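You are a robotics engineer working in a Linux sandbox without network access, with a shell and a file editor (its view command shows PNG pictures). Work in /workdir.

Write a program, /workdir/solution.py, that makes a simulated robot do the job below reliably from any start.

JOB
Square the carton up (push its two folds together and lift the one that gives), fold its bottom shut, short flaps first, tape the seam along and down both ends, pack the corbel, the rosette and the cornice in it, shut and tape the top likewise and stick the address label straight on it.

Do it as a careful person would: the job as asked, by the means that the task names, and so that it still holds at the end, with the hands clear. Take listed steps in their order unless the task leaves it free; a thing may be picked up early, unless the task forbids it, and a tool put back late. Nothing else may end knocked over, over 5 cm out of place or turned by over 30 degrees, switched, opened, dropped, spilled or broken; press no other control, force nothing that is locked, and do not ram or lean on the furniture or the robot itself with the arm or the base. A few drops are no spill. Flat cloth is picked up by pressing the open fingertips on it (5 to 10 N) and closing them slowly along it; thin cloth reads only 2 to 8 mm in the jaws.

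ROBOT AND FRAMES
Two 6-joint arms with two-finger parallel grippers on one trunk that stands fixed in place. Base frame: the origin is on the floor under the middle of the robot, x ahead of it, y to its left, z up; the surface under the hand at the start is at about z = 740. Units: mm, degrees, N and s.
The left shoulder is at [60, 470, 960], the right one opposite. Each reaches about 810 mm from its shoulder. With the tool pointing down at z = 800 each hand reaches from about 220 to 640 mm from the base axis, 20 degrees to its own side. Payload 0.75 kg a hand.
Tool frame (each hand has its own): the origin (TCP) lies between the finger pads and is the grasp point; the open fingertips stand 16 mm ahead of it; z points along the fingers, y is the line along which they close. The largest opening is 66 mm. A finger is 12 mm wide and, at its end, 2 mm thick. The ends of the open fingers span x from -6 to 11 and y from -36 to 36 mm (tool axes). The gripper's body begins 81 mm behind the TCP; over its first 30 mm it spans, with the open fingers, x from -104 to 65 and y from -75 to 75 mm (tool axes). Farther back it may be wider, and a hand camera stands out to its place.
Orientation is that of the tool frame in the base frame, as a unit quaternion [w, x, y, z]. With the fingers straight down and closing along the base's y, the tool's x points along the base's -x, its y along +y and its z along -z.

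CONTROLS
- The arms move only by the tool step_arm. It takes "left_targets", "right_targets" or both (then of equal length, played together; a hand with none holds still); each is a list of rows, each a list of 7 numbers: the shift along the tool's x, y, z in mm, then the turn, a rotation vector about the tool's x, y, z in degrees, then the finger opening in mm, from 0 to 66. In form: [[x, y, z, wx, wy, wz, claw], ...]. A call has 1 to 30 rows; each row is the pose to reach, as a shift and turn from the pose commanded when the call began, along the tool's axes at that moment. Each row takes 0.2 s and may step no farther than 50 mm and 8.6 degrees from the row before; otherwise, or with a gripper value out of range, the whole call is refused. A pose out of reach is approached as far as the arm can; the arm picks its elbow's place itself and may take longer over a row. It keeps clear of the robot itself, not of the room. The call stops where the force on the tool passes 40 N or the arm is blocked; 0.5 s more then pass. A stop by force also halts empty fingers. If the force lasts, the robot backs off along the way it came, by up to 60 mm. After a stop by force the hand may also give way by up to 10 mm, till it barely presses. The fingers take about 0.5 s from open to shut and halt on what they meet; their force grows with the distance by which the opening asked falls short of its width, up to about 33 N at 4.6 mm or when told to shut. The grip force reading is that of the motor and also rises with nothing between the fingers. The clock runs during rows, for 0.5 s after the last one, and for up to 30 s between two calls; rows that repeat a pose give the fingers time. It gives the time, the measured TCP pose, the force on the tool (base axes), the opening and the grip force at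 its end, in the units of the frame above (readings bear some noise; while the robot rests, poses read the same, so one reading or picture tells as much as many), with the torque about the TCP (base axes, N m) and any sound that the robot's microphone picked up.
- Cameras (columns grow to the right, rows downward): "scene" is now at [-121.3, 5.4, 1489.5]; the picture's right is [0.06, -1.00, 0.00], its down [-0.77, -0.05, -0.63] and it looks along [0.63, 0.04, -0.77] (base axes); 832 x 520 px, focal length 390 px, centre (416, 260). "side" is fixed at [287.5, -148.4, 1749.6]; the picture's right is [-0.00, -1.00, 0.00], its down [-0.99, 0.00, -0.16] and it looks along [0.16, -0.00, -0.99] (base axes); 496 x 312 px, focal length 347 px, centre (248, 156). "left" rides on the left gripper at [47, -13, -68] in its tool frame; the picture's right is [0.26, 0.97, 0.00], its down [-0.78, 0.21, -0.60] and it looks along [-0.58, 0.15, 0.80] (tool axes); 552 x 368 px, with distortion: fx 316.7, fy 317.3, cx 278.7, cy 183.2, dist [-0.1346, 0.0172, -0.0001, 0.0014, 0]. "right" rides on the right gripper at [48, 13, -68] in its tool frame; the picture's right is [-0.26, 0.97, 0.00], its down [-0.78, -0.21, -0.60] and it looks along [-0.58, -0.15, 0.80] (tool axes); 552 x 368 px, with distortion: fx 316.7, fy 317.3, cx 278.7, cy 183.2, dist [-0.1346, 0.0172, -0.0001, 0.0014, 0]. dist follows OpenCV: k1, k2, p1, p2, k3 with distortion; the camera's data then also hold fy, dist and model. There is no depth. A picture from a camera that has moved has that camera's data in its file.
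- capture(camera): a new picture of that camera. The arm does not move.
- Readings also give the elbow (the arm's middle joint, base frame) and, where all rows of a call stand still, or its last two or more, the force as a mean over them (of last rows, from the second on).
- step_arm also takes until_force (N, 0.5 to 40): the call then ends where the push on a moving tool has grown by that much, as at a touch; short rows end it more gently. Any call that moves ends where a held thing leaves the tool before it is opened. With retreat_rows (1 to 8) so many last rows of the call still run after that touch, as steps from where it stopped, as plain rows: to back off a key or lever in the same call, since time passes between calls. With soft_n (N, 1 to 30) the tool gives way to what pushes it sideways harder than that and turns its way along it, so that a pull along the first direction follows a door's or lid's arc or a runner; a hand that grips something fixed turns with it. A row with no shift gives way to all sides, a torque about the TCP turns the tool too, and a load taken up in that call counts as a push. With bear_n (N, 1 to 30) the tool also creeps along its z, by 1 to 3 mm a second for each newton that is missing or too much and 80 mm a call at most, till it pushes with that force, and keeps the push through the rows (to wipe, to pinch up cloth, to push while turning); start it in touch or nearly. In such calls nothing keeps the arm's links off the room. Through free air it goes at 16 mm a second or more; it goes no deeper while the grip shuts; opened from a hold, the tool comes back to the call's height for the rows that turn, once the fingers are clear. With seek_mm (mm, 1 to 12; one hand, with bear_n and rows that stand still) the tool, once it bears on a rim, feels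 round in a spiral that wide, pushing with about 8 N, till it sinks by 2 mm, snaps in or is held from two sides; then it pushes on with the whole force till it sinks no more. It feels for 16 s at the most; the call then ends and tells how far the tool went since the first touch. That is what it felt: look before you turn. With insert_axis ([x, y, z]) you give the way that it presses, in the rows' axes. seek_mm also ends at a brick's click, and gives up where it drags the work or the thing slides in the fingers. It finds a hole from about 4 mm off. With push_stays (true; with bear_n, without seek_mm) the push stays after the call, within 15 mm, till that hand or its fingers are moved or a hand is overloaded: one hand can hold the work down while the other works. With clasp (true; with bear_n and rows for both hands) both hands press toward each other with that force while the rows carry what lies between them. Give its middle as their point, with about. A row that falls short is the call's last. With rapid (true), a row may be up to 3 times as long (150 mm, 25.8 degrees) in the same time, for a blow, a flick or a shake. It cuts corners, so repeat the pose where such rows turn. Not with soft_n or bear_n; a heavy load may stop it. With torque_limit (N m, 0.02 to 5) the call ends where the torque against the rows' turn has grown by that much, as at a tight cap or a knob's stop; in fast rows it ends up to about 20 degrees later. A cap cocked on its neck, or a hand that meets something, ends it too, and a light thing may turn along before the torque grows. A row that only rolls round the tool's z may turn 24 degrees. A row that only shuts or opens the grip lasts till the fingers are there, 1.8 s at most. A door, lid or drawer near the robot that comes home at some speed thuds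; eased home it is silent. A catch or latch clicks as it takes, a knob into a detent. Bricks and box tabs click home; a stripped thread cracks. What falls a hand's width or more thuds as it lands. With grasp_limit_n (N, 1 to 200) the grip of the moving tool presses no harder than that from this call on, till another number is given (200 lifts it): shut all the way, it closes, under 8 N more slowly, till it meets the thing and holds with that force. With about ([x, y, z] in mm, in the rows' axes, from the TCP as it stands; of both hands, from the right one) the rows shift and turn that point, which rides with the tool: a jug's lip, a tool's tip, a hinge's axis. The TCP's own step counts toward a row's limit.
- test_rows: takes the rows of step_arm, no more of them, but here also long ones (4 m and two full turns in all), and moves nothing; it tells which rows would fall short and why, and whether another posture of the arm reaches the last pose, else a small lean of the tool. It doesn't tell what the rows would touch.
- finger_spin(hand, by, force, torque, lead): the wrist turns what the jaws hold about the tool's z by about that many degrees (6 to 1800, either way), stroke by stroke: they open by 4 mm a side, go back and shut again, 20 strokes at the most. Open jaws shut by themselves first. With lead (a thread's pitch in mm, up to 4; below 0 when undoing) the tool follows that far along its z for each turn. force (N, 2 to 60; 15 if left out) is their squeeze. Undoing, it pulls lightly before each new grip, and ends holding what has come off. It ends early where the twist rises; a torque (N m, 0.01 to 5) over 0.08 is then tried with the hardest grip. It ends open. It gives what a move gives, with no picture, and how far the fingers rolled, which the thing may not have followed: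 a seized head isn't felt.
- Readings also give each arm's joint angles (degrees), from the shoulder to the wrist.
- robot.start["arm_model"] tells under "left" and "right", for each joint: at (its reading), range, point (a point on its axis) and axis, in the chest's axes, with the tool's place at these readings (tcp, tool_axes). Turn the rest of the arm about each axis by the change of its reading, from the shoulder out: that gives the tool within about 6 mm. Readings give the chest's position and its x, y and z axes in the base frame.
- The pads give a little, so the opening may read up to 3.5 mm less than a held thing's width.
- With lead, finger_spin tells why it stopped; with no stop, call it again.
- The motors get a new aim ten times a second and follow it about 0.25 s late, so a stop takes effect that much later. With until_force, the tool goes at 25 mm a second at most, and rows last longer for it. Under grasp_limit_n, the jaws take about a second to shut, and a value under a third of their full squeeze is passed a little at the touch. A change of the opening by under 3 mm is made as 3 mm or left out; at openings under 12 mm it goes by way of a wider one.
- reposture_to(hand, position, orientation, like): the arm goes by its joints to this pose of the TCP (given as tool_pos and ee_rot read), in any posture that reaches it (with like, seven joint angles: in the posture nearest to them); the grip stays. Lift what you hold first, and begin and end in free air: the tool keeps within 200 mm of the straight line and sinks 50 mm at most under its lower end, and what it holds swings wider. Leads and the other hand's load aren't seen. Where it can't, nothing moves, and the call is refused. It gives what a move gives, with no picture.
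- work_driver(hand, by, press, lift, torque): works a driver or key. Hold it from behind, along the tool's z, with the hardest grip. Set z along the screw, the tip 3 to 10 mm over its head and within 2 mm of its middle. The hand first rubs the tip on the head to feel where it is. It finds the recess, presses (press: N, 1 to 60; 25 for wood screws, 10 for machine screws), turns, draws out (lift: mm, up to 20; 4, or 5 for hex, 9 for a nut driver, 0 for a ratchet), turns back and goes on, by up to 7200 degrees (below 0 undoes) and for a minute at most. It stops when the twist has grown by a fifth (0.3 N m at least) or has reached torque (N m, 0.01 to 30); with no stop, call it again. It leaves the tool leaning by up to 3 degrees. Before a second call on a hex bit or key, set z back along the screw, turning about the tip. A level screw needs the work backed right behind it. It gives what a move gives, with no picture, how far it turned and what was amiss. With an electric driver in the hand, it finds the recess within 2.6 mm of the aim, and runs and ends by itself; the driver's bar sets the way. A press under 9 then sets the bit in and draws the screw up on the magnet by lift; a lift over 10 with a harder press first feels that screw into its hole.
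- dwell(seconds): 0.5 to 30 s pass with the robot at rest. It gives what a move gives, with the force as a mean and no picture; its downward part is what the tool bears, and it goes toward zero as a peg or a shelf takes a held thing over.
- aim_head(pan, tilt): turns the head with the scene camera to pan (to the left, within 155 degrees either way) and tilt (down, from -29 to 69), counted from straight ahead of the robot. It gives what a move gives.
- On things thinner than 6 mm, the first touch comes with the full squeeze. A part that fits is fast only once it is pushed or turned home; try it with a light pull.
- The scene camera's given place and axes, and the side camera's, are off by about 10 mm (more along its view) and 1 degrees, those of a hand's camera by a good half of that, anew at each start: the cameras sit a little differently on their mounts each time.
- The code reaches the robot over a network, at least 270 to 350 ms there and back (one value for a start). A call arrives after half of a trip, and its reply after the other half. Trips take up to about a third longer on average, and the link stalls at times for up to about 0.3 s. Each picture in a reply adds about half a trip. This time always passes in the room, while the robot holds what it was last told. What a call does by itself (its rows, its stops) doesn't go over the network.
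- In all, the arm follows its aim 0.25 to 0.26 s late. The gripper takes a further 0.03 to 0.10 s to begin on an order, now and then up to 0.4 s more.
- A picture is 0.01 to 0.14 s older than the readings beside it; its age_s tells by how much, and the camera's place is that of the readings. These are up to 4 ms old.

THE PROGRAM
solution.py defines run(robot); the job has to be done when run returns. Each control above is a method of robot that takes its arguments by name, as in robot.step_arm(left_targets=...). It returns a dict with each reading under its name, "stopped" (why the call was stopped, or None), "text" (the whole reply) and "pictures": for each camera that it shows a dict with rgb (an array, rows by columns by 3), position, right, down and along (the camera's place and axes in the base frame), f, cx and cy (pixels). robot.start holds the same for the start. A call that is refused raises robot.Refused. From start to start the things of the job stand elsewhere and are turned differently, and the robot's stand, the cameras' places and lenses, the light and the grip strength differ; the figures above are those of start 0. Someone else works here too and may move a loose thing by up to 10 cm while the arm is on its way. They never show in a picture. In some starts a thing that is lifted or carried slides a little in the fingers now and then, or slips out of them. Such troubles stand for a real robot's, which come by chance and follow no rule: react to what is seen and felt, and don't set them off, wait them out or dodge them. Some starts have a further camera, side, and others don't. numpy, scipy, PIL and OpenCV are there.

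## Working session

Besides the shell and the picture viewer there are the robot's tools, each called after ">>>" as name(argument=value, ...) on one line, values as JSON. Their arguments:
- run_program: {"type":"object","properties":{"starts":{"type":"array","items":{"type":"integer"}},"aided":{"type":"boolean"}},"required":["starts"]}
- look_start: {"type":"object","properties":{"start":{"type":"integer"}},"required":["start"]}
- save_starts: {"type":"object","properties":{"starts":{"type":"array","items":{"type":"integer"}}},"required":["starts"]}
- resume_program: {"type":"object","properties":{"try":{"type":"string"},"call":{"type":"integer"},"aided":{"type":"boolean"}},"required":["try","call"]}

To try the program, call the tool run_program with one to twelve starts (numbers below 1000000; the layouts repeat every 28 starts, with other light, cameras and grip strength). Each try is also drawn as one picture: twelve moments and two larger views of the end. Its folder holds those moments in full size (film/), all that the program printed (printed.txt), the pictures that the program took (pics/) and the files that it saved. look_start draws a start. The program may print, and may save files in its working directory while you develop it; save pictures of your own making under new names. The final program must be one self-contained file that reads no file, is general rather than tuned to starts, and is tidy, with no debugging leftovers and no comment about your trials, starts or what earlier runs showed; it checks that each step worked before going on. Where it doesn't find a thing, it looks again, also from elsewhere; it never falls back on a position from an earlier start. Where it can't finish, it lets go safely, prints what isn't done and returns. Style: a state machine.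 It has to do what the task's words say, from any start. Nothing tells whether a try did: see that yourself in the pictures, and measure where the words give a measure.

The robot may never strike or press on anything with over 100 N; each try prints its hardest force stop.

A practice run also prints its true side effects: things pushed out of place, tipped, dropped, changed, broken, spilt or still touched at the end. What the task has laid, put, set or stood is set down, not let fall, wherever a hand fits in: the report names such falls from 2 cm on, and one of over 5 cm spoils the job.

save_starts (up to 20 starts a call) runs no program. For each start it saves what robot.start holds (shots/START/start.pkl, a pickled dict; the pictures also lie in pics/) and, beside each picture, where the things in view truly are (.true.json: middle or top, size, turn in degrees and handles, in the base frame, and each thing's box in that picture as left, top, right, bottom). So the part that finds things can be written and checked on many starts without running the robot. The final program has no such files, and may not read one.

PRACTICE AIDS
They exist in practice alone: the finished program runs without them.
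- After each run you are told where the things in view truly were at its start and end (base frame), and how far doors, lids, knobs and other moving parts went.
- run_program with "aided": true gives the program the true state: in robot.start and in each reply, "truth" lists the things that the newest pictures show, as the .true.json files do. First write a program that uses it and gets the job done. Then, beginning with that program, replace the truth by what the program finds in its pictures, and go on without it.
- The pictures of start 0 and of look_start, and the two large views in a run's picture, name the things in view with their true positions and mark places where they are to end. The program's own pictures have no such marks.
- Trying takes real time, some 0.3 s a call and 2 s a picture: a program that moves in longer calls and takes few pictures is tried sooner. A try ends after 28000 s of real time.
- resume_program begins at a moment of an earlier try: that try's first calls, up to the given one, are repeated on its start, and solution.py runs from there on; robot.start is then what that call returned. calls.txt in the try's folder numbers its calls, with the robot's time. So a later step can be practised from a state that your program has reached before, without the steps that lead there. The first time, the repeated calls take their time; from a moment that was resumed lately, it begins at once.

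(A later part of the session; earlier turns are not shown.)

```bash
cd /workdir; cat src/eyes.py; cat tmp/dv.py tmp/dry.py
```

```text
# How each thing's colour differs from the table's: mean and spread of brightness, red over green, green over blue.
TINTS = {"carton": [((0.35, 0.2, 0.33), (0.5, 0.1, 0.13))], "corbel": [((0.85, -0.05, 0.0), (0.3, 0.13, 0.16))],
         "rosette": [((0.6, 0.24, 0.04), (0.35, 0.09, 0.13))], "cornice": [((0.3, 0.2, 0.72), (0.55, 0.13, 0.2))],
         "gun": [((-0.35, 1.0, 0.23), (0.6, 0.25, 0.2)), ((-0.05, 0.46, 0.95), (0.6, 0.15, 0.25))],
         "label": [((0.85, 0.03, 0.08), (0.35, 0.15, 0.16))]}


def lever(d):
    """Turns a twist about one point into the same motion about a point that lies d from it."""
    A = np.eye(6)
    A[:3, 3:] = np.radians(np.cross(np.eye(3), d)).T
    return A


def along(R):
    return np.kron(np.eye(2), R)


def lying(shift, angle, height=0.7):
    """The covariance of a thing that lies level."""
    return np.diag(vec(shift, shift, height, 0.3, 0.3, angle) ** 2)


class Chart:
    """A level of the work area as a view shows it from above, in colours that count from the table's."""

    STEP = 4.0

    def __init__(self, view, z, blockers):
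        self.xs, self.ys = np.arange(-40.0, 800.0, self.STEP), np.arange(-720.0, 300.0, self.STEP)
        self.points = np.stack([*np.meshgrid(self.xs, self.ys, indexing="ij"), np.full((len(self.xs), len(self.ys)), z)], -1)
        camera, eye = view.camera, view.camera.T[:3, 3]
        rays = self.points.reshape(-1, 3) - eye
        clear = (nearest(blockers, eye, rays) > 1) & (rays @ camera.T[:3, 2] > 0.5 * np.linalg.norm(rays, axis=1))
        self.seen = (camera.sample(self.points, view.free) > 0.5) & clear.reshape(self.points.shape[:2])
        tints = camera.sample(self.points, view.log) @ np.float32([[1 / 3, 1, 0], [1 / 3, -1, 1], [1 / 3, 0, -1]])
        x, y = self.points[..., 0], self.points[..., 1]
        table = tints[self.seen & (x > 300) & (x < 660) & (y > -250)]
        table = table[table[:, 2] <= np.median(table[:, 2])] if len(table) > 50 else tints.reshape(-1, 3)
        self.tints = tints - np.median(table, axis=0)

    def likeness(self, name):
        return np.max([np.exp(-0.3 * (((self.tints - m) / s) ** 2).sum(-1)) for m, s in TINTS[name]], axis=0)

    def places(self, name, shape, headings, count=3):
        """Where, and how turned, the shape's plan covers the thing's colour best, with none of it around."""
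        like = np.float32((self.likeness(name) - 0.3) * self.seen)
        corners = np.vstack([s.corners for s in shape.solids])[:, :2]
        half = int(np.linalg.norm(corners, axis=1).max() / self.STEP) + 6
        scores = []
        for heading in headings:
            plan = np.zeros((2 * half + 1,) * 2, np.uint8)
            for s in shape.at(placed(0, 0, 0, heading)):
                cv2.fillConvexPoly(plan, cv2.convexHull(np.int32(np.rint(s.corners[:, 1::-1] / self.STEP)) + half), 1)
            ring = cv2.dilate(plan, np.ones((11, 11), np.uint8)) - cv2.dilate(plan, np.ones((3, 3), np.uint8))
            inside, around_it = [cv2.filter2D(image, -1, np.float32(k / k.sum()), borderType=cv2.BORDER_CONSTANT)
                                 for image, k in ((like, plan), (np.maximum(like, 0), ring))]
            scores.append(inside - 0.8 * around_it)
        best, turned = np.max(scores, axis=0), np.argmax(scores, axis=0)
        for _ in range(count):
            i, j = np.unravel_index(np.argmax(best), best.shape)
            if best[i, j] > 0.03:
                yield self.xs[i], self.ys[j], headings[turned[i, j]], float(best[i, j])
            best[max(i - 10, 0):i + 11, max(j - 10, 0):j + 11] = -1


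class Eyes:
    """One Kalman filter for where the things are and for how far the cameras and hands are off."""

    SLOTS = ("scene", "left", "right", "glance", "carton", "corbel", "rosette", "cornice", "gun", "label")

    def __init__(self, rig):
        self.rig, self.places, self.shapes, self.mounts, self.view = rig, {}, {}, {}, None
        self.slot = {name: slice(6 * i, 6 * i + 6) for i, name in enumerate(self.SLOTS)}
        self.errors = {name: np.zeros(6) for name in self.SLOTS[:4]}
        self.P = np.eye(6 * len(self.SLOTS))
        self.reset("scene", np.diag(vec(9, 9, 14, 0.8, 0.8, 0.8) ** 2))
        for hand in SIDE:
            self.reset(hand, np.diag(vec(3, 3, 3.5, 3, 3, 3) ** 2))

    def reset(self, name, covariance):
        k = self.slot[name]
        self.P[k], self.P[:, k] = 0, 0
        self.P[k, k] = covariance

    def expect(self, name, T, covariance, shape=None):
        self.places[name], self.shapes[name] = T, shape or self.shapes[name]
        self.reset(name, covariance)

    def forget(self, name):
        self.places.pop(name, None)

    def relax(self, hand):
        """Drops the part of a hand's correction that holds only near its last look."""
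        self.rig.arms[hand].correct(self.errors[hand])

    def calibrate(self, hand, camera):
        """Finds where a hand's camera sits from how it sees the open fingers."""
        arm = self.rig.arms[hand]
        camera.T = inv(arm.reading) @ camera.T
        eye = pose(camera.T[:3, 3])
        fingers = Shape([s.moved(inv(eye)) for s in finger_solids(arm.opening)], DARK, 0.0)
        fit = Fit(View(camera), fingers, eye, np.diag(vec(5, 4, 6, 0.4, 0.4, 0.4) ** 2))
        self.mounts[hand] = eye @ inv(fit.T) @ camera.T
        return fit.quality > 0.7

    def glance(self, source):
        """Takes a picture and masks the robot in it."""
        camera, arms = self.rig.look(source), self.rig.arms
        hiding = [s for hand, arm in arms.items() if hand != source for s in arm_solids(arm)]
        self.source, self.errors["glance"] = source, np.zeros(6)
        self.reset("glance", np.diag((vec(2, 2, 2.3, 0.45, 0.45, 0.35) * (1.0 if source in arms else 0.2)) ** 2))
        if source in arms:
            self.relax(source)
            camera.T = arms[source].at @ self.mounts[source]
            hiding += [s.moved(arms[source].at) for s in finger_solids(arms[source].opening, 1.5, 85.0)]
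        self.mounted = camera.T
        self.place_camera(camera)
        self.view = View(camera, hiding)

    def place_camera(self, camera):
        error = self.errors[self.source] + self.errors["glance"]
        if self.source in SIDE:
            arm = self.rig.arms[self.source]
            arm.correct(error)
            camera.T = arm.at @ self.mounts[self.source]
        else:
            camera.T = self.mounted @ nudged(np.eye(4), error)

    def sensitivity(self, name):
        """How the twist by which a thing appears off depends on each error."""
        H, p = np.zeros((6, len(self.P))), self.places[name][:3, 3]
        if self.source in SIDE:
            A = lever(p - self.rig.arms[self.source].at[:3, 3])
        else:
            A = lever(p - self.view.camera.T[:3, 3]) @ along(self.view.camera.T[:3, :3])
        H[:, self.slot[name]], H[:, self.slot[self.source]], H[:, self.slot["glance"]] = np.eye(6), -A, -A
        return H

    def blockers(self, but=None):
        return [ROBOT_DECK] + [s for name, T in self.places.items() if name != but for s in self.shapes[name].at(T)]

    def fit(self, name):
        H = self.sensitivity(name)
        spread = H @ self.P @ H.T + np.diag(vec(1, 1, 1, 0.3, 0.3, 0.5) ** 2)
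        return Fit(self.view, self.shapes[name], self.places[name], spread, self.blockers(name))

    def take(self, name, fit):
        H, noise = self.sensitivity(name), np.diag(vec(0.8, 0.8, 0.8, 0.4, 0.4, 0.5) ** 2)
        gain = self.P @ H.T @ np.linalg.inv(np.eye(6) + fit.known @ (H @ self.P @ H.T + noise))
        change = gain @ (fit.known + np.linalg.inv(fit.spread)) @ fit.twist
        self.P -= gain @ fit.known @ H @ self.P
        self.P = (self.P + self.P.T) / 2
        for key in self.errors:
            self.errors[key] = self.errors[key] + change[self.slot[key]]
        for key in self.places:
            self.places[key] = nudged(self.places[key], change[self.slot[key]])
        self.place_camera(self.view.camera)

    def spot(self, name, quality=0.5):
        """Whether the last picture shows a thing about where it is expected; its place is then refined."""
        fit = self.fit(name)
        found = fit.quality > quality and fit.count > 14
        if found:
            self.take(name, fit)
        return found

    def look(self, source, *names):
        self.glance(source)
        return [name for name in names if name in self.places and self.spot(name)]

    def search(self, name, shape, foot, headings, turns=(0,), quality=0.5):
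        """Looks for a thing all over the last picture, with its origin at the height foot."""
        self.forget(name)
        top = foot + 0.75 * max(s.corners[:, 2].max() for s in shape.solids)
        blockers, fits = self.blockers(), []
        for x, y, heading, score in Chart(self.view, top, blockers).places(name, shape, headings):
            for extra in turns:
                fit = Fit(self.view, shape, placed(x, y, foot, heading + extra), lying(7, 7, 8), blockers, 1000)
                fits.append((fit.score + score, fit))
            if max(f.quality for _, f in fits) > 0.7:
                break
        if fits:
            fit = max(fits, key=lambda f: f[0])[1]
            eye, p = self.view.camera.T[:3, 3], fit.T[:3, 3]
            p = eye + (p - eye) * (foot - eye[2]) / (p[2] - eye[2])
            self.expect(name, placed(*p, heading_of(fit.T)), lying(8, 5), shape)
            if self.spot(name, quality):
                return True
        self.forget(name)
        return False
import sys,json,glob,pickle
exec(open('/workdir/src/kin.py').read()); exec(open('/workdir/src/cam.py').read())
from PIL import Image,ImageDraw
from mont import mont
np.set_printoptions(precision=1,suppress=True,linewidth=200)
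def load(f):
    d=json.load(open(f[:-4]+'.json')); d['rgb']=np.array(Image.open(f).convert('RGB')); return Camera(d)
def gam(a,g=0.5): return (255*(a/255.)**g).astype(np.uint8)
def ortho(c,x0,x1,y0,y1,z,s=1.0,grid=20,g=0.5):
    xs=np.arange(x1,x0,-s); ys=np.arange(y1,y0,-s)
    P=np.stack(list(np.meshgrid(xs,ys,indexing='ij'))+[np.full((len(xs),len(ys)),z)],-1)
    im=Image.fromarray(gam(c.sample(P),g)); d=ImageDraw.Draw(im,'RGBA')
    if grid:
        for x in range(int(np.ceil(x0/grid))*grid,int(x1),grid): d.line([(0,(x1-x)/s),(im.width,(x1-x)/s)],fill=(0,255,255,60)); d.text((0,(x1-x)/s),str(x))
        for y in range(int(np.ceil(y0/grid))*grid,int(y1),grid): d.line([((y1-y)/s,0),((y1-y)/s,im.height)],fill=(0,255,255,60)); d.text(((y1-y)/s,im.height-12),str(y))
    return im
exec(open('/workdir/src/space.py').read())
def shot(f):
    d=pickle.load(open(f,'rb')); c=Camera.__new__(Camera); c.__dict__.update(d['camera']); d['c']=c; return d
for _f in ('rig','fit','shapes','eyes'): exec(open(f'/workdir/src/{_f}.py').read())
def overlay(fits,scale=2,g=0.55,crop=None,rot=False,pad=None):
    fits=fits if isinstance(fits,list) else [fits]
    c=fits[0].view.camera; a=gam(c.rgb,g).copy(); a[fits[0].view.free<.5,2]//=2
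    im=Image.fromarray(a); im=im.resize((int(im.width*scale),int(im.height*scale)),Image.BICUBIC); d=ImageDraw.Draw(im)
    for f in fits:
        o=f.outline; o.place(f.T)
        if len(o.local)<1: continue
        off,s,sh=f.view.edges(o,f.shape,2)
        for p,k,e,ou in zip((o.pixels+.5)*scale,s,off,o.outer):
            col=((0,255,0) if ou else (0,255,255)) if k>.4 and abs(e)<1.2 else (255,0,0) if ou else (255,0,255)
            d.rectangle([p[0]-.5,p[1]-.5,p[0]+.5,p[1]+.5],fill=col)
    if pad:
        m=(fits[0].outline.pixels.min(0)+fits[0].outline.pixels.max(0))/2*scale; im=im.crop((m[0]-pad[0],m[1]-pad[1],m[0]+pad[0],m[1]+pad[1]))
    if crop: im=im.crop([v*scale for v in crop])
    return im.rotate(180) if rot else im
def mount_of(c,at,op):
    c2=Camera.__new__(Camera); c2.__dict__.update(c.__dict__); c2.T=inv(at)@c.T; G=pose(c2.T[:3,3])
    f=Fit(View(c2),Shape([s.moved(inv(G)) for s in finger_solids(op)],DARK,0),G,np.diag([5,4,6,.4,.4,.4])**2)
    return inv(f.T@inv(G))@c2.T,f
def foot(t): return placed(*t['centre'][:2],t['foot_top_z'][0],t['yaw'])
def flat_true(t): t=t['carton']; return placed(*(vec(*t['centre'][:2])+75*vec(*cs(t['yaw']))),740,t['yaw']+90)
def dataset(run):
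    D=[shot(f) for f in sorted(glob.glob(f'/workdir/runs/{run}/shot_*'))]
    M={}
    for d in D:
        h=d['cam']
        if h in SIDE:
            a=d['arms'][h]
            if h not in M: M[h]=mount_of(d['c'],a['at'],a['opening'])[0]
            d['c'].T=a['at']@M[h]; d['M']=M[h]; d['hide']=[s.moved(a['at']) for s in finger_solids(a['opening'],1.5,85)]
        else: d['hide']=[]
    return D
def start_truth(s):
    tr={}
    for f in glob.glob(f'/workdir/shots/{s}/pics/*.true.json'): tr.update({t['name']:t for t in json.load(open(f))['things']})
    return tr
def gun_of(tr): t=tr['red tape gun']; return placed(*t['centre'],t['yaw'])@pose(vec(140.5,-49.5,0))
"""dry.py RUN MARK : kinematic dry run of solution.py (reach, singularities, hand-hand / table / plate clearance)."""
import sys, pickle, glob, os, runpy
sys.path.insert(0,'/workdir/tmp')
from geo import *
import geo
os.chdir('/workdir/tmp')
S=runpy.run_path('/workdir/solution.py')
class Fake:
    class Refused(Exception): pass
    def __init__(s,q,told,op,truth):
        s.q,s.told,s.op,s.truth,s.n,s.t=q,told,op,truth,0,0.0
        s.start=s.rep()
    def rep(s):
        r=dict(clock=s.t,stopped=None,text='',truth=s.truth)
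        for h in s.q:
            T=forward(h,s.q[h])[0]
            r.update({h+'_tool_pos':T[:3,3],h+'_ee_rot':quat(T[:3,:3]),h+'_joint angles':np.insert(s.q[h],2,0),h+'_ft_force':np.zeros(3),h+'_moment':np.zeros(3),h+'_opening':s.op[h],h+'_grasp_force':0})
        return r
    def step_arm(s,left_targets=None,right_targets=None,**kw):
        s.n+=1; rows={h:r for h,r in (('left',left_targets),('right',right_targets)) if r}
        base=dict(s.told); worst={}
        def note(k,v,txt):
            if k not in worst or v<worst[k][0]: worst[k]=(v,txt)
        N=len(next(iter(rows.values())))
        for i in range(N):
            for h,r in rows.items():
                T=base[h]@pose(r[i][:3],from_rotvec(r[i][3:6])); s.told[h]=T; s.op[h]=r[i][6]
                qc=inverse(h,T,s.q[h])
                if qc is None: note(h+'reach',0,f'{h} UNREACHABLE {T[:3,3]}'); continue
                a=ARMS.get(h); q=qc-(a.lead(qc) if a is not None else 0)
                if abs(q[4])<12: note(h+'q5',abs(q[4]),f'{h} q5 {q}')
                if np.abs(q-s.q[h]).max()>22: note(h+'dq',-np.abs(q-s.q[h]).max(),f'{h} jump {s.q[h]}->{q}')
                if margin(qc)<3: note(h+'m',margin(qc),f'{h} margin {qc}')
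                s.q[h]=q
            if i%3==0 or i==N-1:
                B={h:hand_boxes(forward(h,s.q[h])[0],s.op[h],h,s.q[h]) for h in s.q}
                if np.linalg.norm(s.told['left'][:3,3]-s.told['right'][:3,3])<450:
                    c=clear(B['left'],B['right'])
                    if c[0]<15: note('hh',c[0],f'hands {c}')
                for h in rows:
                    if s.told[h][2,3]<960:
                        c=clear([b for b in B[h] if not b[2].startswith('fing') and b[2]!='upper'],[TABLE,PLATE])
                        if c[0]<12: note(h+'tb',c[0],f'{h} {c}')
        s.t+=0.2*N+0.9
        for v,txt in worst.values(): print(f'  call {s.n}:',txt)
        return s.rep()
    def dwell(s,seconds): s.n+=1; s.t+=seconds; return s.rep()
    def aim_head(s,**k): s.n+=1; return s.rep()
    def capture(s,camera):
        s.n+=1; return dict(s.rep(),pictures={camera:dict(rgb=np.zeros((2,2,3),np.uint8),right=EX,down=EY,along=EZ,position=EX,f=1,cx=1,cy=1)})
ARMS={}
G=S['run'].__globals__
_init=G['Rig'].__init__
def init(self,robot):
    _init(self,robot); ARMS.update(self.arms)
G['Rig'].__init__=init
def say(*a):
    if os.environ.get('V'): print(*a)
G['say']=say
def show(rig,tag,cams=()): print(f'{rig.robot.r.n} {tag}',rig.left.q,rig.right.q)
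G['show']=show
n,arms,truth,extra=pickle.load(open(glob.glob(f'/workdir/runs/{sys.argv[1]}*/mark_{sys.argv[2]}.pkl')[0],'rb'))
F=Fake({h:a['q'].copy() for h,a in arms.items()},{h:a['told'].copy() for h,a in arms.items()},{h:a['opening'] for h,a in arms.items()},list(truth.values()))
try: S['run'](F)
except G['Trouble'] as e:
    import traceback; print('TROUBLE',e,[f.lineno-open('/workdir/solution.py').read().split('\n').index('def run(robot):') for f in traceback.extract_tb(e.__traceback__) if f.name=='run'],{h:a.q_want for h,a in ARMS.items()})
print('time',round(F.t))
```

```bash
cd /workdir; for r in 014 017 025; do d=$(ls -d runs/${r}_* | head -1); echo "=== $d"; sed -n '/^def run/,$p' $d/solution.py; cut -c1-200 $d/log.txt; done
```

```text
=== runs/014_start15
def run(robot):
    rig=Rig(Spy(robot)); L,R=rig.left,rig.right
    X=440
    RL=aim(-90,45,-90); R0=aim(90,8); RR=aim(90,40)
    rig.swing('left',tip([X,80,930],RL)); rig.swing('right',tip([X,-415,930],R0))
    rig.robot.aim_head(pan=-5,tilt=50)
    for dx,z in ((0,850),(60,900),(-40,860),(0,900),(0,800)):
        rig.go(tip([X+dx,55,z],RL),tip([X+dx,-415,z],R0),grips={'left':0,'right':50})
    rig.go(tip([X,75,752],RL),tip([X,-415,750],R0)); 
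    rig.move(tip([X,70,738],RL),tip([X,-415,742],R0),speed=40); show(rig,'down')
    rig.move(right=tip([X,-300,743],R0),speed=60); show(rig,'slid')
    rig.go(right=[tip([X,-315,760],R0),tip([X,-315,756],RR)]); 
    rig.move(right=tip([X,-310,740],RR),speed=30)
    rig.move(right=tip([X,-290,740],RR),speed=30); show(rig,'in',('right','left','scene'))
    mark(rig,'down')
    A=tips(L).copy(); C=tips(R).copy(); say(A,C)
    for a,P in ((0,6),(4,6),(8,6),(12,6),(12,9),(12,12),(12,15),(12,18),(12,21),(12,24)):
        c,s=cs(a); u=vec(0,c,-s)
        R.push=u*P; L.push=-u*P
        rig.move(tip([X,70,738],RL),tip([X,70-360*c,743+360*s],RR),speed=40,hold=2); show(rig,f'a{a} P{P} d{np.linalg.norm(tips(L)-tips(R)):.0f}')
        if rig.robot.truth['carton left wall']['now']>10: break
    rig.look('left'); rig.look('right')
    mark(rig,'gave')
#26 down: c[] yNone tNone? L=2 B=178 b[0 - 0? 0 ] t[0 - 0? 0 ]  | l e[ 4 -1  4] F[-12  10  15] r e[-2  0  0] F[-6  1  8]
#28 slid: c[] yNone tNone? L=2 B=178 b[0 - 0 0 ] t[0 - 0 0 ]  | l e[ 5 -2  4] F[-8  7  9] r e[3 0 0] F[-7 -3  3]
   STOP 31 ['stopped in row 4 (right hand): the force on the tool passed its limit at 40 N (the readings are from after the stop); the commanded pose is now the measured one']
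#34 in: c[446, -41, 742] y-91.0 t0 L=2 B=178 R=2 b[0 -0 0 0? ] t[0 -0 0? 0 ]  | l e[0 0 0] F[-3  2  3] r e[0 0 0] F[1 1 0]
MARK down call 35
[444.9  67.3 742.6] [ 452.  -309.2  747.3]
#37 a0 P6 d364: c[444, -42, 742] y-90.0 t0 L=2 B=178 R=2 b[0 -0 0 0 ] t[0 -0 0? 0 ]  | l e[ 0 -5  4] F[ 8 -1  0] r e[  8 -10   4] F[  4 -12   3]
#39 a4 P6 d363: c[444, -37, 749] y-91.0 t4 L=2 B=178 R=2 b[0 -0 0 0? ] t[0 -0 0 0 ]  | l e[ 2 -2  4] F[9 1 0] r e[ 5 -4  4] F[ 6 -6 -6]
#41 a8 P6 d363: c[443, -36, 756] y-91.0 t8 L=2 B=178 R=2 b[0 -0 0 0? ] t[0 -0 0 0 ]  | l e[ 2 -1  4] F[4 5 0] r e[ 4 -4  4] F[ 7 -7 -7]
#43 a12 P6 d362: c[444, -35, 764] y-91.0 t12 L=2 B=178 R=2 b[0 -0 0 0? ] t[0 -0 0 0 ]  | l e[ 2 -1  4] F[3 6 0] r e[ 4 -2  5] F[ 0 -6 -6]
#45 a12 P9 d362: c[444, -35, 764] y-91.0 t12 L=3 B=177 R=3 b[0 -0 0 0? ] t[0 -0 0 0 ]  | l e[ 2 -1  4] F[ 2  8 -1] r e[ 4 -2  7] F[  0 -10  -4]
#47 a12 P12 d346: c[442, -42, 742] y-90.0 t0 L=35 B=145 R=35 b[0 -0 0 0 ] t[0 -0 0? 0 ]  | l e[-2 -6  5] F[ 3  7 -4] r e[ 1 10  9] F[ 2 -8 -2]
MARK gave call 50
=== runs/017_start15
def run(robot):
    rig,_=resume(robot,'014','gave'); L,R=rig.left,rig.right
    X=440
    c,s=cs(35); D=tips(R)-150*vec(0,-c,s); say(D)
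    for a in (45,60,75,87):
        c,s=cs(a); u=unit(vec(0,210+150*c,-150*s))
        R.push=u*5; L.push=-u*5*vec(1,1,0)
        rig.move(L.want,tip(D+150*vec(0,-c,s),aim(90,40)),speed=40)
    R.push=vec(0,3,-12); L.push=vec(0,0,0)
    rig.move(L.want,R.want,hold=2)
    rig.move(left=shifted(L.want,vec(0,25,25)),speed=40); show(rig,'alone')
    C,yaw=frame(rig); H=apply(C,vec(-44,106.5,85))
    def lp(b,r,hd,off=3):
        c,s=cs(b); return tip(H+C[:3,:3]@(vec(-c,-s,0)*r+vec(-s,c,0)*off),aim(hd,72))
    rig.move(left=shifted(L.want,vec(0,30,120)))
    say(L.q); rig.go(left=rig.by_joints('left',shifted(lp(0,55,-55,40),vec(0,0,80)))); say(L.q)
    rig.go(left=lp(0,55,-55,20)); show(rig,'ready')
    mark(rig,'ready')
    rig.move(left=[lp(b,55,-55+b/3) for b in (0,15,30,45)],speed=60); show(rig,'b45')
    rig.move(left=[lp(b,55,-55+b/3) for b in (30,15,0)],speed=60); show(rig,'b45 back')
    rig.move(left=[lp(b,55,-55+b/3) for b in (15,30,45,60,75,90)],speed=60); show(rig,'b90')
    rig.move(left=[lp(b,55,-55+b/3) for b in (75,60,45,30,15)],speed=60); show(rig,'b90 back')
    rig.move(left=[lp(b,55-b/4,-55+b/3) for b in (15,30,45,60,75,90,105,120)],speed=60); show(rig,'b120')
    mark(rig,'b120')
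    rig.move(left=[lp(b,55-b/4,-55+b/3) for b in (105,90,75,60,45,30)],speed=60); show(rig,'b120 back')
    rig.move(left=[lp(b,55-b/4,-55+b/3) for b in (45,60,75,90,100)],speed=60); show(rig,'b100')
    R.push=vec(0,0,0)
    rig.move(right=shifted(R.want,vec(0,-40,20)),speed=40); show(rig,'right off')
    rig.move(left=shifted(L.want,vec(-60,40,0)),speed=40); show(rig,'left off')
    rig.wait(5); show(rig,'later')
[ 441.4 -149.5  742.1]
#57 alone: c[442, -42, 742] y-90.0 t0 L=90 B=90 R=90 b[0 -0 0? 0 ] t[0 -0 0? 0? ]  | l e[ 2 -4  9] F[ 8 -6 -8] r e[-3  6  2] F[ 3 -1 20]
[ 26.8  23.8 100.3  58.1  48.4 -11.7]
[ 49.9  12.3 140.9  -6.9 -45.3   3.5]
#63 ready: c[442, -42, 742] y-90.0 t0 L=90 B=90 R=90 b[0 -0 0 0 ] t[0? -0 0? 0 ]  | l e[-1  1  0] F[ 4 -3  4] r e[-2  6  2] F[-2 -2 18]
MARK ready call 64
#66 b45: c[442, -42, 742] y-90.0 t0 L=90 B=90 R=90 b[42 -0 0 0 ] t[0 -0 0? 0 ]  | l e[ 1  3 -3] F[-4 10  7] r e[-2  5  2] F[-2 -4 20]
#68 b45 back: c[442, -42, 742] y-90.0 t0 L=90 B=90 R=90 b[19 -0 0 0 ] t[0? -0 0? 0 ]  | l e[-3 -2  2] F[ 4 -4 -8] r e[-2  5  2] F[-1 -2 19]
#70 b90: c[443, -42, 742] y-90.0 t0 L=89 B=91 R=89 b[80 -0 0 0 ] t[0 -0 0? 0 ]  | l e[-6 -3 -2] F[-5  9  5] r e[-2  5  2] F[-2 -3 19]
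#72 b90 back: c[443, -42, 742] y-90.0 t0 L=89 B=91 R=89 b[40 -0 0 0 ] t[0? -0 0? 0 ]  | l e[-4  0  1] F[ 4 -6 -8] r e[-2  5  2] F[-2 -2 19]
#74 b120: c[462, -35, 742] y-100.0 t0 L=88 B=92 R=88 b[57 -0 0 0 ] t[0 -0 0? 0 ]  | l e[-3  0 -2] F[-3  8  5] r e[-2  4  1] F[-2 -2 17]
MARK b120 call 75
#77 b120 back: c[462, -35, 742] y-100.0 t0 L=88 B=92 R=88 b[40 -0 0 0 ] t[0? -0 0? 0 ]  | l e[-3  0 -1] F[ 3 -7 -8] r e[-2  4  0] F[-2 -2 18]
#79 b100: c[471, -33, 742] y-104.0 t0 L=87 B=93 R=87 b[42 -0 0 0 ] t[0 -0 0? 0 ]  | l e[-3 -2 -1] F[-3  8  5] r e[-2  5  0] F[-2 -2 16]
#81 right off: c[472, -31, 743] y-105.0 t1 L=84 B=96 R=84 b[41 -0 -2 0 ] t[0 -0 0? 0 ]  | l e[-3 -2 -1] F[-2  5  5] r e[1 2 4] F[ 9  4 -4]
#83 left off: c[472, -30, 743] y-105.0 t1 L=83 B=97 R=83 b[41 -0 -2 0 ] t[0? -0 0? 0 ]  | l e[0 1 0] F[ 3 -7 -8] r e[1 1 5] F[ 8  4 -3]
#85 later: c[472, -30, 743] y-105.0 t1 L=83 B=97 R=83 b[41 -0 -2 0 ] t[0? -0 0? 0 ]  | l e[-1  3  1] F[ 2 -6 -7] r e[0 1 5] F[ 7  3 -3]
=== runs/025_start15
def run(robot):
    rig=fresh(robot,85); L,R=rig.left,rig.right
    rig.move(shifted(L.want,vec(-20,60,120)),shifted(R.want,vec(0,-60,80)))
    rig.go(left=rig.by_joints('left',tip([330,250,1020],aim(-60,30))))
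    show(rig,'clear')
    B=vec(*rig.robot.truth['carton back wall']['centre']); h0=rig.robot.truth['carton']['yaw']+90
    v=vec(*cs(h0),0); p0=B-38*v; H=25; p1=vec(385,-110,902)+76.5*vec(*cs(H),0)
    R0=aim(h0,90,-90)
    rig.go(right=rig.by_joints('right',tip(p0-110*v+vec(0,-40,90),R0)),grips={'right':40})
    rig.go(right=tip(p0-105*v,R0))
    rig.go(right=tip(p0,R0),speed=80)
    rig.fingers('right',0)
    def P(s): return tip(p0*(1-s)+p1*s+vec(0,0,70*math.sin(math.pi*s)**.6+15*s),aim(h0+(H-h0)*s,90*min(1,max(0,1-(s-.1)/.8)),-90))
    rig.move(right=[P(s) for s in np.linspace(0,1,21)[1:]],speed=100)
    rig.go(right=R.want)
    rig.move(right=tip(p1,aim(H,0,-90)),speed=30); show(rig,'down')
    mark(rig,'down')
    Bc=vec(*rig.robot.truth['carton back wall']['centre']); h=rig.robot.truth['carton']['yaw']
    K=pose(vec(*Bc[:2],740)-76.5*vec(*cs(h+90),0),turn(EZ,h)); say(K[:3,3],h)
    Z=172
    def kp(s,n,z,hd,lean,roll,y=0): return tip(apply(K,vec(s,n,Z+z)),aim(h+hd,lean,roll),y)
    def kv(*a): return K[:3,:3]@vec(*a)
    def arc(b,r,off):
        c,s=cs(b); return r*s-off*c, r*c+off*s
    def near(b,r,off=8,up=0):
        d,z=arc(b,r,off); return kp(-105+d,-35,z-4+up,0,55,0)
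    rig.go(rig.by_joints('left',near(30,55,60,20)),grips={'left':30})
    rig.go(near(30,55,25),speed=100); show(rig,'ready')
    for bs in ((40,55),(70,),(80,),(90,)):
        c,s=cs(bs[-1]); L.push=kv(c,0,-s)*3; R.push=kv(-2,0,0)
        rig.move([near(b,55-(b-35)/5,4) for b in bs],R.want,speed=50); show(rig,f'near{bs[-1]}')
    L.push=vec(0,0,-10); rig.move(L.want,hold=2); show(rig,'press',('left','scene'))
    R.push=vec(0,0,0); rig.fingers('right',30); rig.move(right=[shifted(R.want,vec(0,0,40)),tip(p1+vec(0,0,110),aim(H,15,-90))],speed=80); 
    show(rig,'let go')
    mark(rig,'near',K=K,h=h)
#92 clear: c[472, -30, 743] y-105.0 t1 L=83? B=97 R=83 b[41? -0 -2? 0 ] t[- -0 0? 0 ]  | l e[ 0 -1  0] F[-6  4 -4] r e[ 1 -2 16] F[ 2  1 -2]
#108 down: c[308, -122, 865] y-66.0 t90 L=82 B=98 R=82 b[40 -0 -3 0 ] t[0 -0 0? 0 ]  | l e[ 3 -1  2] F[-1  1  0] r e[0 0 3] F[14 13  4]
MARK down call 109
[ 385.1 -109.1  740. ] -66.0
#117 ready: c[307, -122, 865] y-66.0 t90 L=82 B=98 R=82 b[40 -0 -4 0 ] t[0 -0 0? 0 ]  | l e[ 0 -1  1] F[ 0 -1 -3] r e[ 0 -1  3] F[ 5  6 -1]
#119 near55: c[308, -131, 864] y-64.0 t89 L=87 B=93 R=87 b[69 -0 -2 0 ] t[0 -0? 1 0 ]  | l e[ 0  0 -4] F[-4 10  6] r e[-5  4  4] F[ 2  0 -3]
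#121 near70: c[308, -133, 864] y-64.0 t89 L=87 B=93 R=87 b[83 -0 -2 0 ] t[0 -0? 0 0 ]  | l e[-1  0 -3] F[-4  7  7] r e[-5  4  4] F[ 2  0 -3]
#123 near80: c[308, -133, 864] y-64.0 t89 L=87 B=93 R=87 b[94 -0 -2 0 ] t[0 -0? 0 0 ]  | l e[ 0  0 -4] F[0 5 6] r e[-5  5  4] F[ 2  1 -2]
#125 near90: c[308, -133, 864] y-64.0 t89 L=87 B=93 R=87 b[103 -0 -2 0 ] t[0 -0? 1 0 ]  | l e[ 0  0 -6] F[2 0 3] r e[-6  5  4] F[ 1  1 -2]
#128 press: c[305, -130, 865] y-64.0 t89 L=87 B=93 R=87 b[116 -0 -2 0 ] t[0 -0? 2 0 ]  | l e[ -2   4 -20] F[ 0  1 10] r e[-8  7  4] F[ 1  2 -4]
#131 let go: c[305, -129, 865] y-64.0 t90 L=87 B=93 R=87 b[116 -0 -3 0 ] t[0 -0? 3 -0 ]  | l e[ -3   5 -21] F[ 0  2 10] r e[-3  1  2] F[13 14  4]
MARK near call 132
```

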